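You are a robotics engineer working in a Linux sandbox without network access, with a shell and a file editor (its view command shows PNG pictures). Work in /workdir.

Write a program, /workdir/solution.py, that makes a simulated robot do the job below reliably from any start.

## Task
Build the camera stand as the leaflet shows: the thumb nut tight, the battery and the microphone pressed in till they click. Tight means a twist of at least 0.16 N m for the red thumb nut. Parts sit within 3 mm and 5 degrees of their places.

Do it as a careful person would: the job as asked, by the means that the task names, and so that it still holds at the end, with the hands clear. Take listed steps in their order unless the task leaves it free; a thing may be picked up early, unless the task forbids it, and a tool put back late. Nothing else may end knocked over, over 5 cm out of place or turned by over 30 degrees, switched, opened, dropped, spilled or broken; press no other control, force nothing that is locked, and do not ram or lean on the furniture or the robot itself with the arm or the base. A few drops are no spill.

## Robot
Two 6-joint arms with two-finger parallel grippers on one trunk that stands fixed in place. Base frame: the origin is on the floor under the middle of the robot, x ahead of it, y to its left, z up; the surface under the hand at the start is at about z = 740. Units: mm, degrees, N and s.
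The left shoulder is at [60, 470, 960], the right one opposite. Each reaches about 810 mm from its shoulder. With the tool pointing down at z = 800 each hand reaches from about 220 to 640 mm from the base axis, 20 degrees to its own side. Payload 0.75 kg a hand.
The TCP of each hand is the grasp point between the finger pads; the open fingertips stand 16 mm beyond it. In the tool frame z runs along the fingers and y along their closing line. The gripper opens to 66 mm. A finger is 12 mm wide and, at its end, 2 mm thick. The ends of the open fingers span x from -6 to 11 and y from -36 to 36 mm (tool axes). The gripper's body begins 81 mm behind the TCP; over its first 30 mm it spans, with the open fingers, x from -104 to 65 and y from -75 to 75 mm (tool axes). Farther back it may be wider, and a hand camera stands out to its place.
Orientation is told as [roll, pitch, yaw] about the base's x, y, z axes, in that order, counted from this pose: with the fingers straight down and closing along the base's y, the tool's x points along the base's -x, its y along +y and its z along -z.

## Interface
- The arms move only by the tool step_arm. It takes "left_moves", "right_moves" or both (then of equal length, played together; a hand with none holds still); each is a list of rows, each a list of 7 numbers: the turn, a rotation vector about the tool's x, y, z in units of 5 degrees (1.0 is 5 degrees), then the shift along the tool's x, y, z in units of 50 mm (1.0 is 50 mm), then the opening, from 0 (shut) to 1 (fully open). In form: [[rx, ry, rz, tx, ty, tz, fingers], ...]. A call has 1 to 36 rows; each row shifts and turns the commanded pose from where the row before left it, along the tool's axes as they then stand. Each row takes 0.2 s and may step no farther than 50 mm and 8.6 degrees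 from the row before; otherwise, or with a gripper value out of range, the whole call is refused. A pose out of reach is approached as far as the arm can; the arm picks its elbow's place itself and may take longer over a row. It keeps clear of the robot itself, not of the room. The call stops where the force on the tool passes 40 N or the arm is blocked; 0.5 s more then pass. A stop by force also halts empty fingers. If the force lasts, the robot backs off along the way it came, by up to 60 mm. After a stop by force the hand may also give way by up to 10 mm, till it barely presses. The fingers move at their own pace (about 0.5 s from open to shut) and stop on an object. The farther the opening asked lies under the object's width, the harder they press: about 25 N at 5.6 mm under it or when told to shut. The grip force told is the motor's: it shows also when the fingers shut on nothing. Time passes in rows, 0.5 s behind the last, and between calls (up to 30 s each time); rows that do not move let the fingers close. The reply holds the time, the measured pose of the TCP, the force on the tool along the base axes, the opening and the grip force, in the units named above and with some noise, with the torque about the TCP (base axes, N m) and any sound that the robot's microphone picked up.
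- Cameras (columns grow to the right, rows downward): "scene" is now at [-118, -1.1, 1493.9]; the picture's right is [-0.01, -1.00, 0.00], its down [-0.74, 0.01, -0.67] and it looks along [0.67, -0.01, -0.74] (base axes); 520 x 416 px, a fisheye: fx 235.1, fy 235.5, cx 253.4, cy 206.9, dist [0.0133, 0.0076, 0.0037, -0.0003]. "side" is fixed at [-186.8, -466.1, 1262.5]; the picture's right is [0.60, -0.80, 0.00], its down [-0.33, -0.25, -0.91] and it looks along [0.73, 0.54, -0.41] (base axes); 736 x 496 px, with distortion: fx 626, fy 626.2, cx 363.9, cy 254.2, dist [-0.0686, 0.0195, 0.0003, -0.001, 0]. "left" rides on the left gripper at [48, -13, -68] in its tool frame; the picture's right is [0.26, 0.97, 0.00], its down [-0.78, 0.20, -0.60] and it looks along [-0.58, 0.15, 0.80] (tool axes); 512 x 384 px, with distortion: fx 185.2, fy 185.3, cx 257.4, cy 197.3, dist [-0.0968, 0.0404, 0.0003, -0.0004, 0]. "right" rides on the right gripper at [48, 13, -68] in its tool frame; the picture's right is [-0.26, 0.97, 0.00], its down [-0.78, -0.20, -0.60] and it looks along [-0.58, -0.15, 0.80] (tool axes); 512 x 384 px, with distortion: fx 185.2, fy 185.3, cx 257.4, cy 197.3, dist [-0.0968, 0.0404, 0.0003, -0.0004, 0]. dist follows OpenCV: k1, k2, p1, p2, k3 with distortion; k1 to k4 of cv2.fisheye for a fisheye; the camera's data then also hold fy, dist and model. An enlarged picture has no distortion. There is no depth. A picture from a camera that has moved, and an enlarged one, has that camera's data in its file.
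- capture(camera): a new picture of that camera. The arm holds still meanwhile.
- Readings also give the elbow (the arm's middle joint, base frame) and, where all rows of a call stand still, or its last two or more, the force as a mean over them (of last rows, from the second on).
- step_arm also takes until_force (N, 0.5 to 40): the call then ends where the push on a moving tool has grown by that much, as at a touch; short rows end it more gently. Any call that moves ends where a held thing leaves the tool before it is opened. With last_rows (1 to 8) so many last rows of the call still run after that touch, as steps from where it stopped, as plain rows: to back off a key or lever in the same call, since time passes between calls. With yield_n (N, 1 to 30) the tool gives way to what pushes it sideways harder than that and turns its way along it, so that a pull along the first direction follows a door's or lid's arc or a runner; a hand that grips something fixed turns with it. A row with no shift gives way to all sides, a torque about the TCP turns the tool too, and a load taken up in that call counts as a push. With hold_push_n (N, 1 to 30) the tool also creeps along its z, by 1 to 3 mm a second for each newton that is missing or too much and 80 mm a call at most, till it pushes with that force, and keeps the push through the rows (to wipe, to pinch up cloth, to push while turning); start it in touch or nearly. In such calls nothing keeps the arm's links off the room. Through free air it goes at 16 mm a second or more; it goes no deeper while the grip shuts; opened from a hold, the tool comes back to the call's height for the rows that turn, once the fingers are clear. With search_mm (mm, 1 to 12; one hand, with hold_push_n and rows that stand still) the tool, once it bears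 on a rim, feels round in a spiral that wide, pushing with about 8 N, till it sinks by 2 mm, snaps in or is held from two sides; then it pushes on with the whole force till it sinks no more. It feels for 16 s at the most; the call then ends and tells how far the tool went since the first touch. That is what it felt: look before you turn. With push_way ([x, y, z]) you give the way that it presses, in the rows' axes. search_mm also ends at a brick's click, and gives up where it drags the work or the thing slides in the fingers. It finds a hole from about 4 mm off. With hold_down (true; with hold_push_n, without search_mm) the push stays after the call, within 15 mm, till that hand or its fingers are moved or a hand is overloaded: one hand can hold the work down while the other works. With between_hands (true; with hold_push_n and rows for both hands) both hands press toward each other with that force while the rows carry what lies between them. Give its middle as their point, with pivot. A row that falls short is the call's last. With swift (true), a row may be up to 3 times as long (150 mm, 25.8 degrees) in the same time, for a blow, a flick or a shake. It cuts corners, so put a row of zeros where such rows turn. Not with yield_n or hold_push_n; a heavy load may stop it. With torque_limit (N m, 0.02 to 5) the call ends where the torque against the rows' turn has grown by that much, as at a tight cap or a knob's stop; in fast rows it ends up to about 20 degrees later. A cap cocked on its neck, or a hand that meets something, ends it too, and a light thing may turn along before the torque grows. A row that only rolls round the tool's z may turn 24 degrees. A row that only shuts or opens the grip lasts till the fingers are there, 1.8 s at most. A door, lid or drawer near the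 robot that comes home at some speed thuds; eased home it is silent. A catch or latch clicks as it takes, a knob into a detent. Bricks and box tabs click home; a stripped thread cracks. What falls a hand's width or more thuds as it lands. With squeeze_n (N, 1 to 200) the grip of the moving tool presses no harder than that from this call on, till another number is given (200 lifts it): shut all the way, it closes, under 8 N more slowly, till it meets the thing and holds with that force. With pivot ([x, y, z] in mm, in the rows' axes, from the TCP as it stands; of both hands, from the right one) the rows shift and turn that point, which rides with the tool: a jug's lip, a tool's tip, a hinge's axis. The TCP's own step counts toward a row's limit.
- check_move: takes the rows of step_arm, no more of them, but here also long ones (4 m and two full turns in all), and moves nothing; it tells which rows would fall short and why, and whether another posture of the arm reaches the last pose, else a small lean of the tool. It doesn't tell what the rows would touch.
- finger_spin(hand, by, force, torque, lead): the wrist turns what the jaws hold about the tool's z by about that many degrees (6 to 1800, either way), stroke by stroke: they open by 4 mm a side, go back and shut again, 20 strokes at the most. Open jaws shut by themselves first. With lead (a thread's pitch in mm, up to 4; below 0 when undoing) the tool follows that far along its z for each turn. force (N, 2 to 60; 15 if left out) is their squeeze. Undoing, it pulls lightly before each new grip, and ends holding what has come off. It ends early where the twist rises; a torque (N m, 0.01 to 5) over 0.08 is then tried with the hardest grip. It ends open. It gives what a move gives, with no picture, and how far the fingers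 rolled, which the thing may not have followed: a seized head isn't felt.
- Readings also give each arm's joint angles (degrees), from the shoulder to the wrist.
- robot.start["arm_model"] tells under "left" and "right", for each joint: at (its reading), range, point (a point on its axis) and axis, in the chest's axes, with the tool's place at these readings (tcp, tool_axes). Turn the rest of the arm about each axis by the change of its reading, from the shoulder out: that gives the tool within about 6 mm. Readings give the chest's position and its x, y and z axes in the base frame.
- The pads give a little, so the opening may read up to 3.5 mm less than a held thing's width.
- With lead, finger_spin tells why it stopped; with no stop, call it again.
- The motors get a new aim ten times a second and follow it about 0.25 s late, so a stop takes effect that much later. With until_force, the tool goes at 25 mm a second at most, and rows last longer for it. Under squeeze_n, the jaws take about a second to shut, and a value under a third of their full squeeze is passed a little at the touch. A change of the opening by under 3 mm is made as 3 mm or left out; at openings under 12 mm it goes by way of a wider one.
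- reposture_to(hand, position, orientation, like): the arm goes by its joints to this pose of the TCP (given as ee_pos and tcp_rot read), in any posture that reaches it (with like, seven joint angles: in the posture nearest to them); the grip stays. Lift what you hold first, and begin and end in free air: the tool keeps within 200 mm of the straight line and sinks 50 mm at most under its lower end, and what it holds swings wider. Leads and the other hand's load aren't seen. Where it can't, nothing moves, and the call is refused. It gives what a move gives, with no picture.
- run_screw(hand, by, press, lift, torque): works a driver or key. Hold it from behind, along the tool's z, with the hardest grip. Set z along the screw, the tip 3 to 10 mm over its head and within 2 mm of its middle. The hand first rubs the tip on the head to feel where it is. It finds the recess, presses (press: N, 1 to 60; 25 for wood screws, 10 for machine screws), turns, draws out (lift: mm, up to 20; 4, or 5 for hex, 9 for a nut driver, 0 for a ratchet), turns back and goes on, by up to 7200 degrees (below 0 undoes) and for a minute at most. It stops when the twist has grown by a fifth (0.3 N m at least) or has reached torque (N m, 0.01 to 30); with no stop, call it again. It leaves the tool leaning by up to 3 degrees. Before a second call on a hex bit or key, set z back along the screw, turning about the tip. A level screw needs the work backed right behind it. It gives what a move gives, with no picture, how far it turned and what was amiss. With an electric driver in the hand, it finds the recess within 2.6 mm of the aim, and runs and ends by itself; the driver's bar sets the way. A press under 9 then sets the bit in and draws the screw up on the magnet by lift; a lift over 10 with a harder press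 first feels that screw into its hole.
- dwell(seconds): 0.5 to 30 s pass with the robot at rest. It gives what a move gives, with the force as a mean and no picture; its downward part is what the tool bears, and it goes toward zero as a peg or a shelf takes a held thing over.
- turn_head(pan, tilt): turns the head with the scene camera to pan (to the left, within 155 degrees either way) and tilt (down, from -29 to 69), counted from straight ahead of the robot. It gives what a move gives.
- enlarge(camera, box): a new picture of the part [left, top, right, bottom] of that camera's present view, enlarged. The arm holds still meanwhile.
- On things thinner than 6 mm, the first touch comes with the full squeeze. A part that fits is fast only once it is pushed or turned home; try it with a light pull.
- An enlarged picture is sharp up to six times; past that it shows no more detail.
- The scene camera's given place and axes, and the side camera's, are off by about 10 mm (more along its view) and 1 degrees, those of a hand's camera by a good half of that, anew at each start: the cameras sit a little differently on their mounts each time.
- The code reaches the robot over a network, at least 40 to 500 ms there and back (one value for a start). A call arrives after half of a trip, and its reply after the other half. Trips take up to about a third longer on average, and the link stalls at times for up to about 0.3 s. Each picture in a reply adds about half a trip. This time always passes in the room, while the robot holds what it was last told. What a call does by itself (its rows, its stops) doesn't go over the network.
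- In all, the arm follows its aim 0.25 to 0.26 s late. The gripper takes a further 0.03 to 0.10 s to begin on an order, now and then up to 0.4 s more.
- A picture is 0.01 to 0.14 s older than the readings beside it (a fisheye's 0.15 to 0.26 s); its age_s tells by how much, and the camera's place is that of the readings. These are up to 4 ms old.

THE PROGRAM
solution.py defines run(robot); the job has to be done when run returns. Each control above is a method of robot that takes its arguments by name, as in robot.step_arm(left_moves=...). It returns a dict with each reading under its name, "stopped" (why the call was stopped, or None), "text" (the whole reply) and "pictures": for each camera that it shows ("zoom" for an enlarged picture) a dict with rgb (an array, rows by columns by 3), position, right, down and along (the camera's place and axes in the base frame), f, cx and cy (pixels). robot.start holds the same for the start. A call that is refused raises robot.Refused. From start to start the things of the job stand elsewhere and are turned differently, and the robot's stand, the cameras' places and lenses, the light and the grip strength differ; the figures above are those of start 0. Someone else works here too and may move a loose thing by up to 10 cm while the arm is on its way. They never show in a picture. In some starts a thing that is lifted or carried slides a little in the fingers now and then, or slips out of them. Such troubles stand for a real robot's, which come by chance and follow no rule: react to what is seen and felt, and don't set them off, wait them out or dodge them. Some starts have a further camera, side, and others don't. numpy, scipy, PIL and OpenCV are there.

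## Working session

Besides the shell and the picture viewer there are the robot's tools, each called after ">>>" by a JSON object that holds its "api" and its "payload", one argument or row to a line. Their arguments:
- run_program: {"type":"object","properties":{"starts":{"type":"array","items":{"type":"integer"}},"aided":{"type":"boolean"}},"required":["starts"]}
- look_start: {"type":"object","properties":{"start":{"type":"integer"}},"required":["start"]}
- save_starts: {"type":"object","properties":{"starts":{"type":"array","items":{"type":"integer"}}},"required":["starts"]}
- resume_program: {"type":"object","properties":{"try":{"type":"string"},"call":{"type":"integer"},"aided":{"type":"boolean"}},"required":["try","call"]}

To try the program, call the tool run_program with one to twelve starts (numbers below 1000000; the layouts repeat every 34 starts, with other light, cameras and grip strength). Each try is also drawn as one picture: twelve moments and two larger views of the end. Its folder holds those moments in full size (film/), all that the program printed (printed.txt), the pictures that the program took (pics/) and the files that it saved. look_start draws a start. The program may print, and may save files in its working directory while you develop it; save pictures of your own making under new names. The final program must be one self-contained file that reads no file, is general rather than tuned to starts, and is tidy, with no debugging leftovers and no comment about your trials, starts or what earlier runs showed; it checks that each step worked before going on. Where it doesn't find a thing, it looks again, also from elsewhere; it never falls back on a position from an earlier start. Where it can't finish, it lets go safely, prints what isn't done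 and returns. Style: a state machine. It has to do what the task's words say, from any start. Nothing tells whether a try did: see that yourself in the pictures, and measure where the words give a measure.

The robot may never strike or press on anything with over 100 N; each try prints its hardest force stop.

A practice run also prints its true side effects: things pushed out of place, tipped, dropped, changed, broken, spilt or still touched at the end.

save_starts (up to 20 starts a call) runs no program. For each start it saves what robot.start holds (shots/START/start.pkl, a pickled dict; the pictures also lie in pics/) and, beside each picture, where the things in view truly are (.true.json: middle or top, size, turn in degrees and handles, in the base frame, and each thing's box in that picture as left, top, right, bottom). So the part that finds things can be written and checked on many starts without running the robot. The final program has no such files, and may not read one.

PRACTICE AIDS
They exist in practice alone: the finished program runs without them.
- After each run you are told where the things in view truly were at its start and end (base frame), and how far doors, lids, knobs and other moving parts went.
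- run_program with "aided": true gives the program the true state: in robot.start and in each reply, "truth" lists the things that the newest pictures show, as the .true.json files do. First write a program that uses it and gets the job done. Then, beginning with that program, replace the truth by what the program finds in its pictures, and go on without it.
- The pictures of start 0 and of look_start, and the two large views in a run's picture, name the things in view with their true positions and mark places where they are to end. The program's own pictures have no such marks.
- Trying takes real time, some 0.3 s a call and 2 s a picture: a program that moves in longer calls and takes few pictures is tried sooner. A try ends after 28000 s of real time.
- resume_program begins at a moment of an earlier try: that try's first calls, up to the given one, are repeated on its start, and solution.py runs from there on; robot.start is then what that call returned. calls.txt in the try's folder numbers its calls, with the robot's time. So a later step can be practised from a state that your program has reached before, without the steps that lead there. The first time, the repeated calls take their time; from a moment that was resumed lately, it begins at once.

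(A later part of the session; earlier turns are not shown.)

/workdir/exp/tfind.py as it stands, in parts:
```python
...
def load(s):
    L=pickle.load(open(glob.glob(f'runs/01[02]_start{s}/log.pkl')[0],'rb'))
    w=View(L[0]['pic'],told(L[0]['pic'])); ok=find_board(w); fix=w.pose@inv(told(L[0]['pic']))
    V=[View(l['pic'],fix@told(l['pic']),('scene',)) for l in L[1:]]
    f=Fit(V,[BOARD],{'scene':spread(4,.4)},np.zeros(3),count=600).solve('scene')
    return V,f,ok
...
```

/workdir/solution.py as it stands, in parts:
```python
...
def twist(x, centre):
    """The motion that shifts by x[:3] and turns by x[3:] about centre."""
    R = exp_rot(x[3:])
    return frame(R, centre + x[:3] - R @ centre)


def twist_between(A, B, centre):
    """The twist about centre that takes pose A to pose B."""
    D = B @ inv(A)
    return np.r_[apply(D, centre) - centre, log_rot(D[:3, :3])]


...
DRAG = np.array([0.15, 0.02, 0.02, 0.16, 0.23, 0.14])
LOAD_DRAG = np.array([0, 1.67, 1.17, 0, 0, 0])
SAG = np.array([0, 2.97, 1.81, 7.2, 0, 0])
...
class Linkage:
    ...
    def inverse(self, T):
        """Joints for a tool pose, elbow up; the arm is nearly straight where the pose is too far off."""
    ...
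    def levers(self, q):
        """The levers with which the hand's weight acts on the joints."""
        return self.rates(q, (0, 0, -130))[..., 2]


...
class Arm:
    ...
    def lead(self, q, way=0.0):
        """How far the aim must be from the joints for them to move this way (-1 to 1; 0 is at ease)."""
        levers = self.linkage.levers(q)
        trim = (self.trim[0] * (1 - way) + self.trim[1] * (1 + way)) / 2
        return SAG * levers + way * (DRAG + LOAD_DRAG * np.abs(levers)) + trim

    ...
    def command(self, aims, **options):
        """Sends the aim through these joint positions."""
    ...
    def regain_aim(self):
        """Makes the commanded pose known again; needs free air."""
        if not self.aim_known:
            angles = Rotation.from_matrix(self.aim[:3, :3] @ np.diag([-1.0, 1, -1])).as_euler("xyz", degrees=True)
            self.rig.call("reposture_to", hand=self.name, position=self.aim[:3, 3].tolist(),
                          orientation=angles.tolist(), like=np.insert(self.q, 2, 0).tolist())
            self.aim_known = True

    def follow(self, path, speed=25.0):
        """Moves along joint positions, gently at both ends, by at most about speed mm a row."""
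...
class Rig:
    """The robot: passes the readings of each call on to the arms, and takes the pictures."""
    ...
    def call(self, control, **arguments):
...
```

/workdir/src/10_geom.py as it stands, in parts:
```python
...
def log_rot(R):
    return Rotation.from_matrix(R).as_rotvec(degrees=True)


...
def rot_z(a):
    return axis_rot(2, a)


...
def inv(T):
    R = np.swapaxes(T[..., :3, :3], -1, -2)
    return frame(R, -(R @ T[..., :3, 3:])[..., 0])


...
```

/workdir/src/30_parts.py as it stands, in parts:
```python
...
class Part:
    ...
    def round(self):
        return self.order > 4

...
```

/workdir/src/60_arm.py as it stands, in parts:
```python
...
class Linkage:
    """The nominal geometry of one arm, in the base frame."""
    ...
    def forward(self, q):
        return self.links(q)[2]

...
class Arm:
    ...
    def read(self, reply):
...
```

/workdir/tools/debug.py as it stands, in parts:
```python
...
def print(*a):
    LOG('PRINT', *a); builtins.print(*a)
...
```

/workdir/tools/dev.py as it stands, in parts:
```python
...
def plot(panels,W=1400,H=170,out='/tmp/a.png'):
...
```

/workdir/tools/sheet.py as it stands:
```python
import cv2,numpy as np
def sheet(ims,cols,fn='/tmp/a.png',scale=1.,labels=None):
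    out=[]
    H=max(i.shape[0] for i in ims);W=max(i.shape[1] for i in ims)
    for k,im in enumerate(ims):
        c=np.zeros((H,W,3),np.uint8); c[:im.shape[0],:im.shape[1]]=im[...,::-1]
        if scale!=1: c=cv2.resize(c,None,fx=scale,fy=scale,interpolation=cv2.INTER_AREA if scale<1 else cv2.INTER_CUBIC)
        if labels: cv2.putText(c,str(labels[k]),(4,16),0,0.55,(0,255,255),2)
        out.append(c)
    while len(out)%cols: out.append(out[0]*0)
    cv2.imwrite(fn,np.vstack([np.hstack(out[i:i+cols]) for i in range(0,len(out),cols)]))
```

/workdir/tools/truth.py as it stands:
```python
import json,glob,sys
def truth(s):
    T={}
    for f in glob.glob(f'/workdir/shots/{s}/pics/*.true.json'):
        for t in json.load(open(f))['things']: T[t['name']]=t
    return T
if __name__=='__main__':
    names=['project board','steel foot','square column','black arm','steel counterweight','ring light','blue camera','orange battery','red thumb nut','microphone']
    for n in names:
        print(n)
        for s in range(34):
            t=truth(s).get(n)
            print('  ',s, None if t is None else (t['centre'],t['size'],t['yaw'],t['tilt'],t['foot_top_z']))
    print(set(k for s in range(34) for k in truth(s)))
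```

View /tmp/a.png

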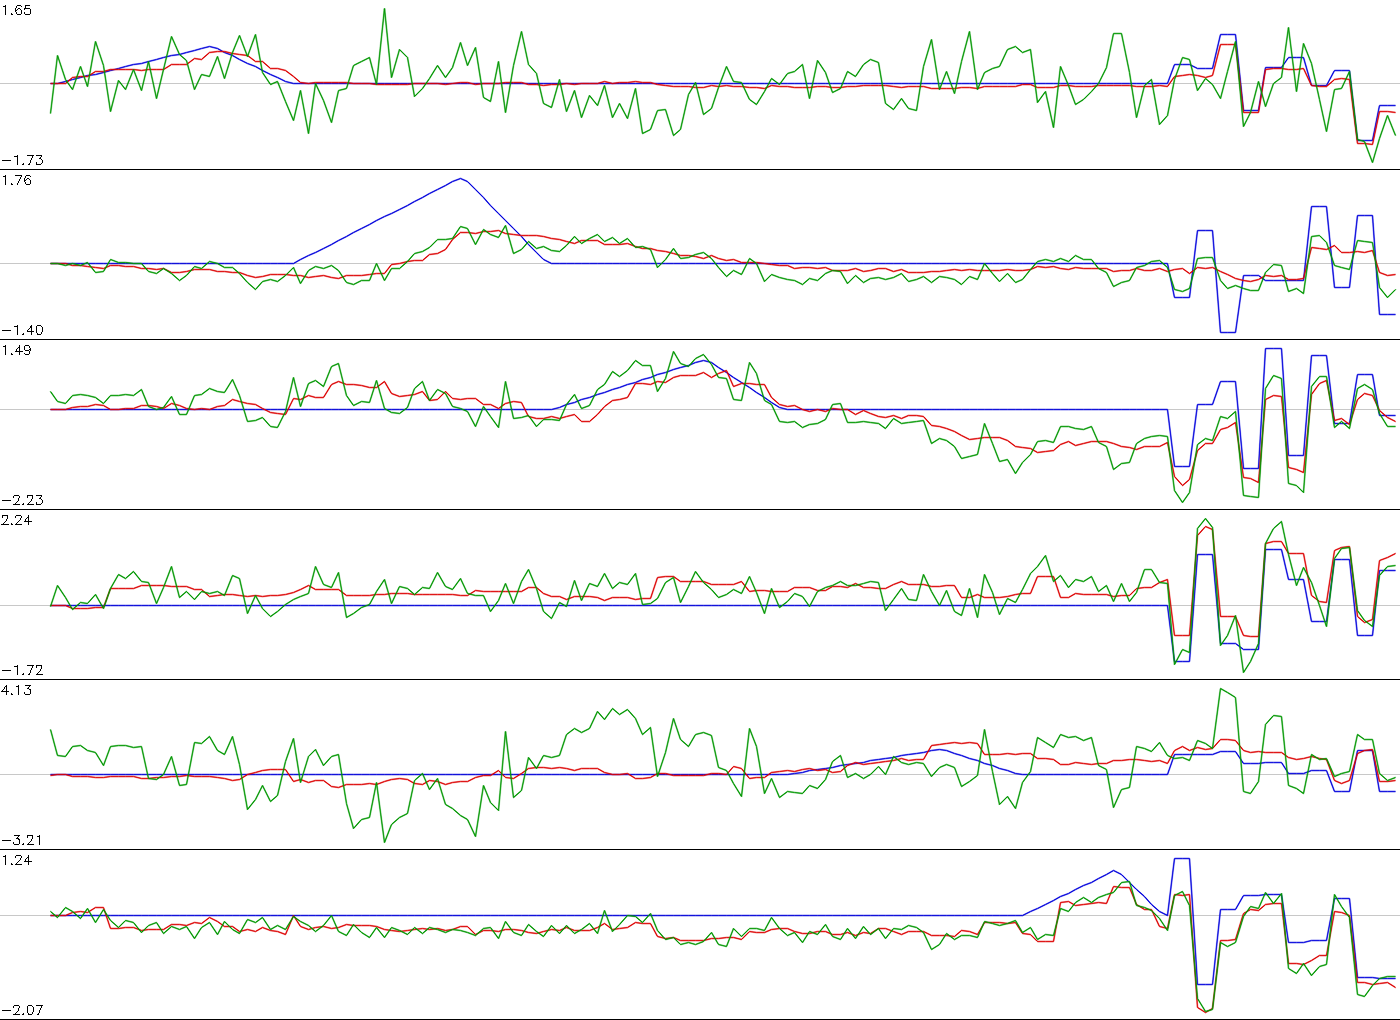

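```bash
cd /workdir && cat > exp/e11.py <<'E'
import pickle
np.set_printoptions(precision=2, suppress=True, linewidth=200)
def run(robot):
    rig=Rig(robot); a=rig.arms[0]; a.regain_aim(); out=open('log.txt','w'); D=[]
    q=np.array([45.,35,62,-15,65,45]); a.follow(np.linspace(a.q,q,20))
    base=q+a.lead(q)
    def cmd(aim,tag,n=1):
        a.command([aim]*n); D.append((tag,aim.copy(),a.q.copy(),a.force,a.torque,rig.reply['time_s']))
    def probe(tag):
        r=[]
        for s in (1,-1):
            d=s*np.array([2,2,2,3,3,3.])
            a.command([base+d*t for t in (.5,1,1,.7,.45,.25,.1,.03,0,0)]); r.append(base-a.q)
        print(tag,'mid',(r[0]+r[1])/2,'half',(r[1]-r[0])/2,file=out,flush=True)
    probe('0'); probe('0'); probe('0')
    for j,step,n in ((4,.06,20),(4,.06,20),(2,.06,20),(0,.04,20),(1,.08,22),(5,.08,12)):
        for k in list(range(1,n+1))+list(range(n-1,-1,-2)):
            cmd(base+np.eye(6)[j]*step*k,'j%d'%j)
        cmd(base,'back'); print('back',base-a.q,file=out); probe('j%d'%j)
    for i in range(12):
        rig.call('dwell',seconds=5); print('dwell',base-a.q,file=out)
    probe('dwell')
    a.aim_known=False; a.regain_aim(); probe('repost')
    pickle.dump(D,open('log.pkl','wb'))
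    out.close()
E
cat src/[0-7]*.py exp/e11.py > solution.py
```

```text
(no output)
```

>>> {"api": "run_program", "payload": {
  "starts": [0]
}}

```text
start 0: the program ran to its end; ended at 329 s after 214 calls; force stops 0; side effects: none; picture: runs/017_start0/film.png
truly, at the start (base frame, mm): square column middle [598.0, 372.0, 836.0], turned -90.0 degrees; black arm middle [521.0, 245.0, 767.0], turned 0.0 degrees; steel counterweight middle [411.0, -259.0, 761.0], turned -30.0 degrees; ring light middle [562.0, -237.0, 758.0], turned -85.0 degrees; blue camera middle [339.0, 10.0, 761.0], turned 144.0 degrees; orange battery middle [427.0, 361.0, 762.0], turned -17.0 degrees; red thumb nut middle [703.0, -186.0, 747.0], turned 23.0 degrees; microphone middle [612.0, -89.0, 761.0], turned 179.0 degrees; steel foot middle [518.0, 13.0, 771.0], turned -90.0 degrees; project board middle [523.0, 10.0, 759.0], turned -90.0 degrees
truly, at the end (base frame, mm): square column middle [598.0, 372.0, 836.0], turned -90.0 degrees; black arm middle [521.0, 245.0, 767.0], turned 0.0 degrees; steel counterweight middle [411.0, -259.0, 761.0], turned -30.0 degrees; ring light middle [562.0, -237.0, 758.0], turned -85.0 degrees; blue camera middle [339.0, 10.0, 761.0], turned 144.0 degrees; orange battery middle [427.0, 361.0, 762.0], turned -17.0 degrees; red thumb nut middle [703.0, -186.0, 747.0], turned 23.0 degrees; microphone middle [612.0, -89.0, 761.0], turned 179.0 degrees; steel foot middle [518.0, 13.0, 771.0], turned -90.0 degrees; project board middle [523.0, 10.0, 759.0], turned -90.0 degrees; leaflet middle [858.0, 40.0, 873.0], turned -96.0 degrees
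```

```bash
cd /workdir && cat runs/017_start0/log.txt
```

```text
0 mid [-0.11 -1.26 -0.31 -0.01 -0.19 -0.04] half [0.16 0.82 0.28 0.15 0.17 0.19]
0 mid [ 0.04 -1.3  -0.44 -0.15 -0.18  0.1 ] half [ 0.08  0.72  0.19  0.12 -0.02 -0.01]
0 mid [-0.08 -1.25 -0.51 -0.04 -0.18  0.08] half [0.09 0.75 0.17 0.21 0.1  0.  ]
back [-0.06 -1.12  0.53 -0.16 -1.03  0.01]
j4 mid [-0.07 -1.67  0.23 -0.06 -0.43 -0.01] half [ 0.18  0.86 -0.05 -0.04  0.38  0.08]
back [-0.03 -1.37  0.98 -0.07 -0.9   0.15]
j4 mid [-0.04 -1.9   0.91 -0.15 -0.91  0.11] half [0.13 0.74 0.34 0.21 0.06 0.23]
back [ 0.04 -1.4   0.89 -0.08 -1.19  0.18]
j2 mid [-0.01 -1.83  0.76 -0.26 -0.93  0.16] half [ 0.14  0.89  0.09  0.16  0.31 -0.13]
back [-0.03 -1.28  0.47 -0.09 -0.59  0.24]
j0 mid [ 0.07 -1.68  0.67 -0.31 -0.95  0.32] half [ 0.09  0.85 -0.13  0.12  0.46  0.  ]
back [ 0.09 -2.81  1.33 -0.23 -1.3   0.32]
j1 mid [ 0.09 -1.91  1.43 -0.28 -1.49  0.5 ] half [ 0.25  0.81 -0.05 -0.07  0.38  0.28]
back [ 0.18 -1.49  1.5  -0.28 -1.55  0.14]
j5 mid [ 0.11 -2.08  1.53 -0.36 -1.4   0.44] half [0.25 0.71 0.18 0.02 0.38 0.09]
dwell [ 0.3  -1.51  1.79 -0.31 -1.26  0.44]
dwell [ 0.29 -1.49  1.56 -0.32 -1.18  0.47]
dwell [ 0.25 -1.53  1.49 -0.29 -1.23  0.39]
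dwell [ 0.27 -1.54  1.44 -0.4  -1.21  0.53]
dwell [ 0.25 -1.58  1.47 -0.39 -1.2   0.51]
dwell [ 0.21 -1.64  1.52 -0.3  -1.27  0.43]
dwell [ 0.22 -1.69  1.59 -0.38 -1.36  0.48]
dwell [ 0.22 -1.66  1.45 -0.37 -1.25  0.44]
dwell [ 0.21 -1.65  1.4  -0.37 -1.22  0.43]
dwell [ 0.2  -1.65  1.37 -0.36 -1.19  0.4 ]
dwell [ 0.2  -1.65  1.36 -0.35 -1.18  0.4 ]
dwell [ 0.2  -1.65  1.34 -0.35 -1.16  0.39]
dwell mid [ 0.07 -2.03  1.47 -0.24 -1.43  0.4 ] half [0.09 0.78 0.23 0.2  0.01 0.04]
repost mid [-0.   -1.2  -0.65 -0.04 -0.08 -0.14] half [ 0.18  0.88 -0.02 -0.04  0.38  0.19]
```

```bash
cd /workdir && cat > exp/an11.py <<'E'
exec(open('tools/dev.py').read())
import re
np.set_printoptions(precision=4,suppress=True)
L=Linkage(-1); D=pickle.load(open('runs/017_start0/log.pkl','rb'))
base=D[30][1]
prev=None
for l in open('runs/017_start0/log.txt'):
    if 'mid' in l:
        m=np.array(re.findall(r'\[(.*?)\]',l)[0].split(),float); T=L.forward(base-m)
        if prev is not None:
            X=inv(prev)@T; print(l.split()[0],X[:3,3].round(1),log_rot(X[:3,:3]).round(2),'world',(T[:3,3]-prev[:3,3]).round(1))
        prev=T
for j,s in ((4,.06),(2,.06),(0,.04),(1,.08),(5,.08)):
    X=inv(L.forward(base))@L.forward(base+np.eye(6)[j]*s); print(j,log_rot(X[:3,:3])/5,X[:3,3]/50)
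E
python3 exp/an11.py
```

```text
0 [0.3 1.3 1.3] [-0.07  0.21 -0.02] world [ 0.3  1.2 -1.3]
0 [ 0.6 -0.6 -0.4] [-0.04 -0.05  0.14] world [-0.7 -0.5  0.2]
j4 [-1.5 -1.2  0.5] [ 0.03 -0.05 -0.18] world [ 1.5 -1.3  0.1]
j4 [-1.3 -0.5 -0.9] [-0.02  0.06 -0.05] world [ 0.8 -0.5  1.4]
j2 [0.6 0.4 0.1] [-0.    0.14 -0.  ] world [-0.5  0.4 -0.3]
j0 [-0.4  0.8 -0.8] [ 0.02 -0.    0.05] world [0.1 0.8 0.9]
j1 [-1.8 -0.3 -1.3] [-0.09 -0.04  0.05] world [ 1.1 -0.4  1.9]
j5 [ 0.  -0.4  1.2] [ 0.07  0.04 -0.09] world [ 0.4 -0.5 -1.1]
dwell [ 0.1  0.2 -0.3] [-0.09 -0.05  0.05] world [-0.2  0.2  0.2]
repost [4.  1.8 1.9] [ 0.07 -0.1  -0.09] world [-2.8  2.  -3.4]
4 [-0.0085  0.0085  0.    ] [ 0.003  0.003 -0.   ]
2 [-0.0073  0.0091  0.0028] [0.0062 0.0032 0.0055]
0 [0.0033 0.0004 0.0073] [ 0.0045 -0.0066 -0.0017]
1 [-0.0097  0.0122  0.0038] [0.0066 0.0006 0.0149]
5 [ 0.    -0.    -0.016] [0. 0. 0.]
```

```bash
cd /workdir && cat > exp/e12.py <<'E'
import pickle
def run(robot):
    rig=Rig(robot); a=rig.arms[0]; a.regain_aim(); D=[]
    q=np.array([45.,35,62,-15,65,45]); a.follow(np.linspace(a.q,q,20))
    base=q+a.lead(q); roll=np.eye(6)[5]
    def cmd(aim,tag,A):
        a.command([aim+A*roll,aim]); D.append((tag,aim.copy(),a.q.copy(),a.force,a.torque,rig.reply['time_s']))
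    for A in (0.75,1.5,3):
        a.aim_known=False; a.regain_aim()
        for j,step,n in ((4,.08,14),(0,.05,12),(3,.1,10),(2,.08,14)):
            for k in list(range(1,n+1))+list(range(n-1,-1,-2)):
                cmd(base+np.eye(6)[j]*step*k,'j%d'%j,A)
            cmd(base,'back',A)
    pickle.dump(D,open('log.pkl','wb'))
E
cat src/[0-7]*.py exp/e12.py > solution.py
```

```text
(no output)
```

>>> {"api": "run_program", "payload": {
  "starts": [0]
}}

```text
start 0: the program ran to its end; ended at 312 s after 242 calls; force stops 0; side effects: none; picture: runs/018_start0/film.png
truly, at the start (base frame, mm): square column middle [598.0, 372.0, 836.0], turned -90.0 degrees; black arm middle [521.0, 245.0, 767.0], turned 0.0 degrees; steel counterweight middle [411.0, -259.0, 761.0], turned -30.0 degrees; ring light middle [562.0, -237.0, 758.0], turned -85.0 degrees; blue camera middle [339.0, 10.0, 761.0], turned 144.0 degrees; orange battery middle [427.0, 361.0, 762.0], turned -17.0 degrees; red thumb nut middle [703.0, -186.0, 747.0], turned 23.0 degrees; microphone middle [612.0, -89.0, 761.0], turned 179.0 degrees; steel foot middle [518.0, 13.0, 771.0], turned -90.0 degrees; project board middle [523.0, 10.0, 759.0], turned -90.0 degrees
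truly, at the end (base frame, mm): square column middle [598.0, 372.0, 836.0], turned -90.0 degrees; black arm middle [521.0, 245.0, 767.0], turned 0.0 degrees; steel counterweight middle [411.0, -259.0, 761.0], turned -30.0 degrees; ring light middle [562.0, -237.0, 758.0], turned -85.0 degrees; blue camera middle [339.0, 10.0, 761.0], turned 144.0 degrees; orange battery middle [427.0, 361.0, 762.0], turned -17.0 degrees; red thumb nut middle [703.0, -186.0, 747.0], turned 23.0 degrees; microphone middle [612.0, -89.0, 761.0], turned 179.0 degrees; steel foot middle [518.0, 13.0, 771.0], turned -90.0 degrees; project board middle [523.0, 10.0, 759.0], turned -90.0 degrees; leaflet middle [858.0, 40.0, 873.0], turned -96.0 degrees
```

```bash
cd /workdir && cat > exp/an12.py <<'E'
exec(open('tools/dev.py').read())
D=pickle.load(open(sys.argv[1]+'/log.pkl','rb'))
A=np.array([d[1] for d in D]); Q=np.array([d[2] for d in D]); b=A[-1]; q0=Q[0]
plot([[A[:,j]-b[j],Q[:,j]-q0[j]] for j in range(6)],W=1600,H=160)
E
python3 exp/an12.py runs/018_start0
```

```text
(no output)
```

View /tmp/a.png

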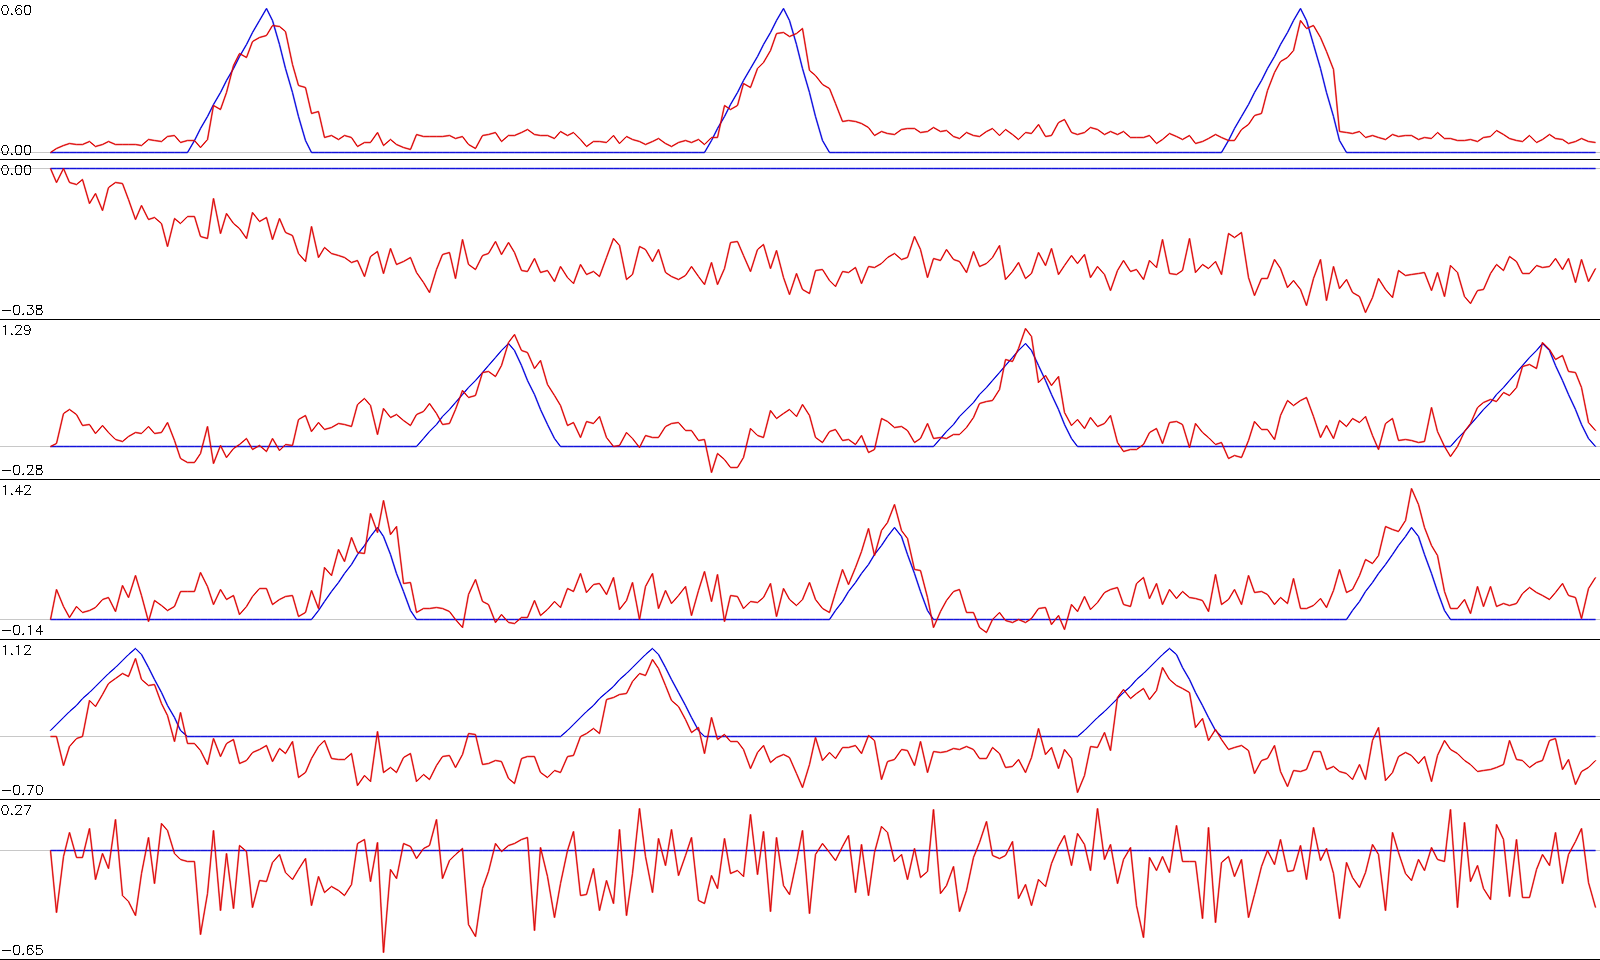

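```bash
cd /workdir && cat > exp/an12.py <<'E'
exec(open('tools/dev.py').read())
D=pickle.load(open(sys.argv[1]+'/log.pkl','rb')); L=Linkage(-1)
A=np.array([d[1] for d in D]); Q=np.array([d[2] for d in D]); TA=L.forward(A); TQ=L.forward(Q)
R=rot_z(-45).T
a=(TA[:,:3,3]-TA[-1,:3,3])@R.T; b=(TQ[:,:3,3]-TQ[40:,:3,3].mean(0))@R.T; b-=np.median(b-a,0)
ra=np.array([log_rot(T[:3,:3]@TA[-1,:3,:3].T) for T in TA])@R.T; rb=np.array([log_rot(T[:3,:3]@TQ[-1,:3,:3].T) for T in TQ])@R.T
plot([[a[:,j],b[:,j]] for j in range(3)]+[[ra[:,j],rb[:,j]] for j in range(3)],W=1600,H=160)
E
python3 exp/an12.py runs/018_start0
```

```text
(no output)
```

View /tmp/a.png

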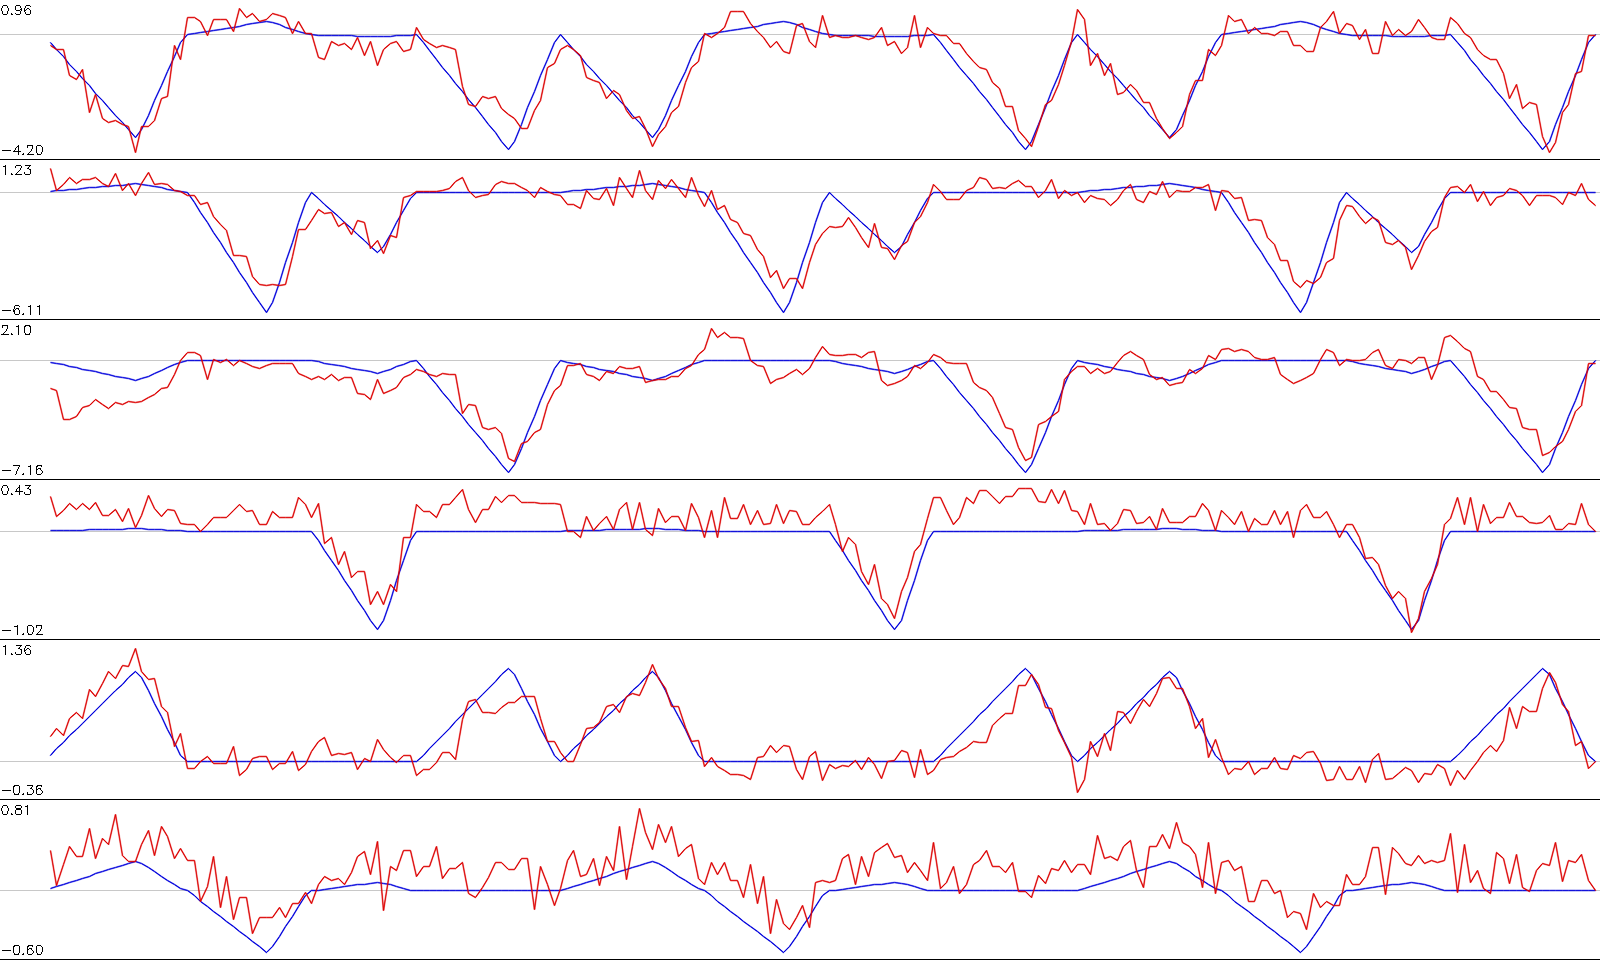

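```bash
cd /workdir && cat > exp/e13.py <<'E'
import pickle
np.set_printoptions(precision=2, suppress=True, linewidth=200)
def run(robot):
    rig=Rig(robot); out=open('log.txt','w'); rng=np.random.default_rng(1); D=[]
    for a in rig.arms: a.regain_aim(); a.follow(np.linspace(a.q,[-45.0, -26, 115, 0, 88, 0],30),35)
    for a,q in ((rig.arms[0],[45.,35,62,-15,65,45]),(rig.arms[1],[20.,5,105,10,60,-20])):
        q=np.array(q); a.follow(np.linspace(a.q,q,20)); L=a.linkage; lev=L.levers(q); drag=DRAG+LOAD_DRAG*np.abs(lev); base=q+SAG*lev
        r=[]
        for s in (1,-1,1,-1,1,-1):
            d=s*np.array([1.5,2,2,2,2,2.])
            a.command([base+d*t+np.eye(6)[5]*.8*(i%2) for i,t in enumerate((1,1,.7,.45,.25,.1,0,0,0))]); r.append(base-a.q)
        r=np.array(r); print(a.name,'mid',r.mean(0),'half',(r[1::2].mean(0)-r[::2].mean(0))/2,'model',drag,file=out,flush=True)
        for name,fac,pat in (('1.0x2',1.0,(1,1,-1,-1,0)),('1.3x2',1.3,(1,1,-1,-1,0)),('1.3x1',1.3,(1,-1,0)),('dec',1.6,(1,-.9,.8,-.7,.6,0))):
            A=fac*drag*[1,1,1,1,1,0]+[0,0,0,0,0,.7]; trim=np.zeros(6); E=[]
            for k in range(7):
                T=L.forward(q)@twist(rng.uniform(-1,1,6)*[3,3,3,.7,.7,.7],np.zeros(3)); g=L.inverse(T); e=[]
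                for i in range(3):
                    aim=g+SAG*L.levers(g)+trim; a.command([aim+A*t for t in pat]); trim+=(0.6 if k else 0.9)*(g-a.q)
                    e.append(twist_between(T,a.told,T[:3,3])); D.append((a.name,name,g,aim,a.q.copy()))
                E.append(e)
            E=np.array(E)[1:]; print(' ',name,*[np.sqrt(np.mean(E[:,i]**2,0)) for i in range(3)],'trim',trim,file=out,flush=True)
        a.follow(np.linspace(a.q,[-45.0, -26, 115, 0, 88, 0],30),35)
    pickle.dump(D,open('log.pkl','wb')); out.close()
E
cat src/[0-7]*.py exp/e13.py > solution.py
```

```text
(no output)
```

>>> {"api": "run_program", "payload": {
  "starts": [1,6,9]
}}

```text
start 1: the program ran to its end; ended at 370 s after 189 calls; force stops 0; side effects: none; picture: runs/019_start1/film.png
truly, at the start (base frame, mm): square column middle [598.0, 472.0, 836.0], turned -90.0 degrees; black arm middle [521.0, 345.0, 767.0], turned 0.0 degrees; steel counterweight middle [356.0, -323.0, 752.0], turned 2.0 degrees; ring light middle [632.0, -235.0, 758.0], turned -24.0 degrees; blue camera middle [652.0, 162.0, 770.0], turned -68.0 degrees; orange battery middle [522.0, 555.0, 753.0], turned -157.0 degrees; red thumb nut middle [345.0, -257.0, 747.0], turned -40.0 degrees; microphone middle [419.0, -187.0, 761.0], turned -177.0 degrees; steel foot middle [518.0, 113.0, 771.0], turned -90.0 degrees; project board middle [523.0, 110.0, 759.0], turned -90.0 degrees
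truly, at the end (base frame, mm): square column middle [598.0, 472.0, 836.0], turned -90.0 degrees; black arm middle [521.0, 345.0, 767.0], turned 0.0 degrees; steel counterweight middle [356.0, -323.0, 752.0], turned 2.0 degrees; ring light middle [632.0, -235.0, 758.0], turned -24.0 degrees; blue camera middle [652.0, 162.0, 770.0], turned -68.0 degrees; orange battery middle [522.0, 555.0, 753.0], turned -157.0 degrees; red thumb nut middle [345.0, -257.0, 747.0], turned -40.0 degrees; microphone middle [419.0, -187.0, 761.0], turned -177.0 degrees

start 6: the program ran to its end; ended at 329 s after 189 calls; force stops 0; side effects: none; picture: runs/019_start6/film.png
truly, at the start (base frame, mm): square column middle [598.0, 322.0, 836.0], turned -90.0 degrees; black arm middle [521.0, 195.0, 767.0], turned 0.0 degrees; steel counterweight middle [408.0, -445.0, 758.0], turned 135.0 degrees; ring light middle [585.0, -265.0, 758.0], turned -90.0 degrees; blue camera middle [377.0, -295.0, 770.0], turned 58.0 degrees; orange battery middle [530.0, 313.0, 762.0], turned 77.0 degrees; red thumb nut middle [357.0, -81.0, 747.0], turned 101.0 degrees; microphone middle [418.0, -378.0, 761.0], turned -24.0 degrees; steel foot middle [518.0, -37.0, 771.0], turned -90.0 degrees; project board middle [523.0, -40.0, 759.0], turned -90.0 degrees
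truly, at the end (base frame, mm): square column middle [598.0, 322.0, 836.0], turned -90.0 degrees; black arm middle [521.0, 195.0, 767.0], turned 0.0 degrees; steel counterweight middle [408.0, -445.0, 758.0], turned 135.0 degrees; ring light middle [585.0, -265.0, 758.0], turned -90.0 degrees; blue camera middle [377.0, -295.0, 770.0], turned 58.0 degrees; orange battery middle [530.0, 313.0, 762.0], turned 77.0 degrees; red thumb nut middle [357.0, -81.0, 747.0], turned 101.0 degrees; microphone middle [418.0, -378.0, 761.0], turned -24.0 degrees

start 9: the program ran to its end; ended at 378 s after 189 calls; force stops 0; side effects: none; picture: runs/019_start9/film.png
truly, at the start (base frame, mm): square column middle [598.0, 472.0, 836.0], turned -90.0 degrees; black arm middle [521.0, 345.0, 767.0], turned 0.0 degrees; steel counterweight middle [526.0, -302.0, 757.0], turned 105.0 degrees; ring light middle [585.0, -115.0, 758.0], turned -90.0 degrees; blue camera middle [548.0, -230.0, 770.0], turned 12.0 degrees; orange battery middle [349.0, 193.0, 757.0], turned 21.0 degrees; red thumb nut middle [399.0, 17.0, 756.0], turned -63.0 degrees; microphone middle [720.0, -267.0, 752.0], turned 145.0 degrees; steel foot middle [518.0, 113.0, 771.0], turned -90.0 degrees; project board middle [523.0, 110.0, 759.0], turned -90.0 degrees
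truly, at the end (base frame, mm): square column middle [598.0, 472.0, 836.0], turned -90.0 degrees; black arm middle [521.0, 345.0, 767.0], turned 0.0 degrees; steel counterweight middle [526.0, -302.0, 757.0], turned 105.0 degrees; ring light middle [585.0, -115.0, 758.0], turned -90.0 degrees; blue camera middle [548.0, -230.0, 770.0], turned 12.0 degrees; orange battery middle [349.0, 193.0, 757.0], turned 21.0 degrees; red thumb nut middle [399.0, 17.0, 756.0], turned -63.0 degrees; microphone middle [720.0, -267.0, 752.0], turned 145.0 degrees
```

```bash
cd /workdir && cat runs/019_start*/log.txt
```

```text
left mid [ 0.05 -1.36 -0.2  -0.14 -0.23 -0.13] half [ 0.11  0.82  0.22  0.06  0.15 -0.  ] model [0.15 0.92 0.39 0.16 0.23 0.14]
  1.0x2 [0.91 1.14 3.82 0.26 0.34 0.19] [0.41 0.86 1.98 0.2  0.2  0.24] [0.52 0.6  1.73 0.15 0.13 0.16] trim [ 0.04  0.38  0.12 -0.04  0.09  0.17]
  1.3x2 [0.81 0.59 1.91 0.14 0.08 0.15] [1.13 0.5  1.42 0.14 0.18 0.13] [1.02 0.75 1.87 0.16 0.12 0.17] trim [-0.01  0.46  0.34  0.11 -0.02  0.07]
  1.3x1 [0.74 0.68 1.91 0.22 0.15 0.08] [0.3  0.78 1.13 0.14 0.18 0.16] [0.46 0.91 1.45 0.12 0.16 0.16] trim [-0.05  0.14  0.43  0.03 -0.14  0.12]
  dec [0.86 0.65 3.06 0.21 0.22 0.09] [0.68 0.81 2.02 0.2  0.18 0.17] [0.8  0.79 2.91 0.21 0.18 0.13] trim [ 0.01  0.24  0.09  0.04 -0.17  0.03]
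right mid [-0.16 -0.88 -0.38  0.08 -0.13 -0.37] half [0.06 0.6  0.2  0.02 0.19 0.06] model [0.15 0.65 0.36 0.16 0.23 0.14]
  1.0x2 [1.28 0.9  0.88 0.11 0.2  0.23] [0.45 0.81 0.44 0.08 0.1  0.13] [0.84 0.48 0.79 0.1  0.16 0.29] trim [-0.06  0.12  0.3  -0.07 -0.06  0.03]
  1.3x2 [1.21 0.89 0.69 0.1  0.12 0.28] [0.7  0.69 0.95 0.1  0.11 0.21] [1.15 1.19 0.64 0.09 0.13 0.29] trim [ 0.03  0.34  0.39 -0.03  0.09  0.2 ]
  1.3x1 [1.24 1.09 2.1  0.13 0.3  0.18] [0.43 0.74 1.21 0.13 0.2  0.16] [0.58 0.79 1.34 0.11 0.22 0.14] trim [-0.09  0.14  0.34  0.05 -0.05 -0.07]
  dec [0.72 0.48 1.3  0.03 0.19 0.16] [0.91 0.56 1.07 0.13 0.21 0.24] [0.48 0.65 0.19 0.12 0.12 0.08] trim [-0.14 -0.13  0.3   0.   -0.16 -0.25]
left mid [ 0.03 -1.17 -0.64 -0.1  -0.12 -0.26] half [0.11 0.86 0.19 0.08 0.11 0.05] model [0.15 0.92 0.39 0.16 0.23 0.14]
  1.0x2 [0.78 1.25 1.17 0.15 0.14 0.13] [0.92 0.64 0.54 0.13 0.08 0.23] [1.23 0.67 1.34 0.12 0.11 0.13] trim [-0.03  0.9  -0.66  0.17  0.41 -0.  ]
  1.3x2 [0.55 1.21 0.9  0.14 0.06 0.15] [1.34 1.32 1.84 0.17 0.17 0.15] [1.24 1.04 1.26 0.09 0.16 0.2 ] trim [ 0.23  0.74  0.37 -0.04 -0.23  0.33]
  1.3x1 [1.07 1.   3.12 0.2  0.31 0.13] [1.07 0.91 0.98 0.13 0.06 0.16] [0.76 0.87 2.36 0.16 0.26 0.12] trim [-0.1   0.48  0.12  0.09 -0.04 -0.04]
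  dec [1.54 0.82 2.17 0.26 0.21 0.1 ] [0.51 0.95 1.79 0.08 0.15 0.08] [0.46 1.1  2.46 0.13 0.17 0.09] trim [ 0.09  0.53 -0.09 -0.28 -0.16  0.11]
right mid [ 0.08 -0.95 -0.41 -0.04 -0.03 -0.12] half [ 0.16  0.58  0.31 -0.01 -0.    0.11] model [0.15 0.65 0.36 0.16 0.23 0.14]
  1.0x2 [0.44 0.78 1.31 0.13 0.27 0.14] [0.62 0.5  0.62 0.06 0.12 0.1 ] [0.71 0.49 0.91 0.1  0.12 0.13] trim [ 0.16  0.12  0.24 -0.12  0.    0.4 ]
  1.3x2 [0.65 0.82 0.31 0.15 0.1  0.27] [0.67 0.37 0.57 0.13 0.11 0.23] [0.47 1.11 0.82 0.11 0.1  0.24] trim [ 0.25  0.34  0.3  -0.03  0.09  0.45]
  1.3x1 [0.81 0.48 1.25 0.11 0.18 0.12] [0.92 0.65 0.79 0.1  0.19 0.11] [0.35 0.74 0.75 0.07 0.23 0.24] trim [ 0.17  0.25  0.15 -0.08  0.    0.23]
  dec [0.66 0.87 1.92 0.15 0.25 0.2 ] [0.63 1.02 0.49 0.12 0.18 0.04] [0.78 0.68 0.67 0.17 0.2  0.13] trim [-0.08  0.15 -0.02  0.14 -0.11 -0.25]
left mid [ 0.03 -1.12 -0.52 -0.17 -0.06 -0.21] half [ 0.06  0.77  0.39  0.11 -0.08  0.1 ] model [0.15 0.92 0.39 0.16 0.23 0.14]
  1.0x2 [0.8  0.66 1.97 0.1  0.18 0.11] [0.76 1.05 1.44 0.03 0.09 0.15] [0.81 0.97 1.93 0.12 0.2  0.11] trim [ 0.03  0.49 -0.23  0.08  0.22 -0.07]
  1.3x2 [0.87 0.51 2.55 0.11 0.2  0.09] [0.84 0.83 1.33 0.15 0.14 0.14] [0.87 0.62 1.11 0.11 0.08 0.2 ] trim [ 0.07  0.36  0.61  0.07 -0.23  0.17]
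  1.3x1 [0.63 1.4  1.91 0.18 0.23 0.12] [0.41 0.71 1.83 0.18 0.16 0.18] [0.32 0.92 1.07 0.13 0.15 0.15] trim [ 0.13  0.23  0.47 -0.01 -0.37  0.2 ]
  dec [0.87 1.21 3.33 0.35 0.31 0.12] [1.06 0.83 3.67 0.28 0.25 0.09] [1.14 0.7  1.9  0.21 0.16 0.17] trim [ 0.19 -0.01  0.32 -0.18 -0.37  0.13]
right mid [ 0.01 -0.9  -0.51  0.03 -0.02 -0.21] half [0.14 0.54 0.36 0.04 0.03 0.16] model [0.15 0.65 0.36 0.16 0.23 0.14]
  1.0x2 [0.73 1.11 1.39 0.18 0.15 0.22] [0.9  0.46 0.64 0.1  0.18 0.21] [0.74 0.71 0.57 0.14 0.12 0.18] trim [ 0.05  0.21  0.34 -0.12 -0.07  0.37]
  1.3x2 [0.41 0.51 0.63 0.09 0.13 0.2 ] [0.92 0.28 1.24 0.07 0.09 0.19] [0.7  0.86 1.16 0.12 0.16 0.24] trim [-0.11  0.44  0.59  0.16 -0.31 -0.1 ]
  1.3x1 [1.27 1.45 0.89 0.08 0.1  0.23] [0.59 0.69 1.05 0.08 0.12 0.12] [0.87 0.79 1.09 0.04 0.18 0.23] trim [-0.11  0.36  0.03  0.18 -0.12 -0.16]
  dec [1.18 0.88 1.1  0.13 0.21 0.17] [0.68 0.65 1.23 0.11 0.23 0.07] [0.63 0.55 0.24 0.11 0.06 0.19] trim [-0.01  0.17  0.28  0.12 -0.3  -0.41]
```

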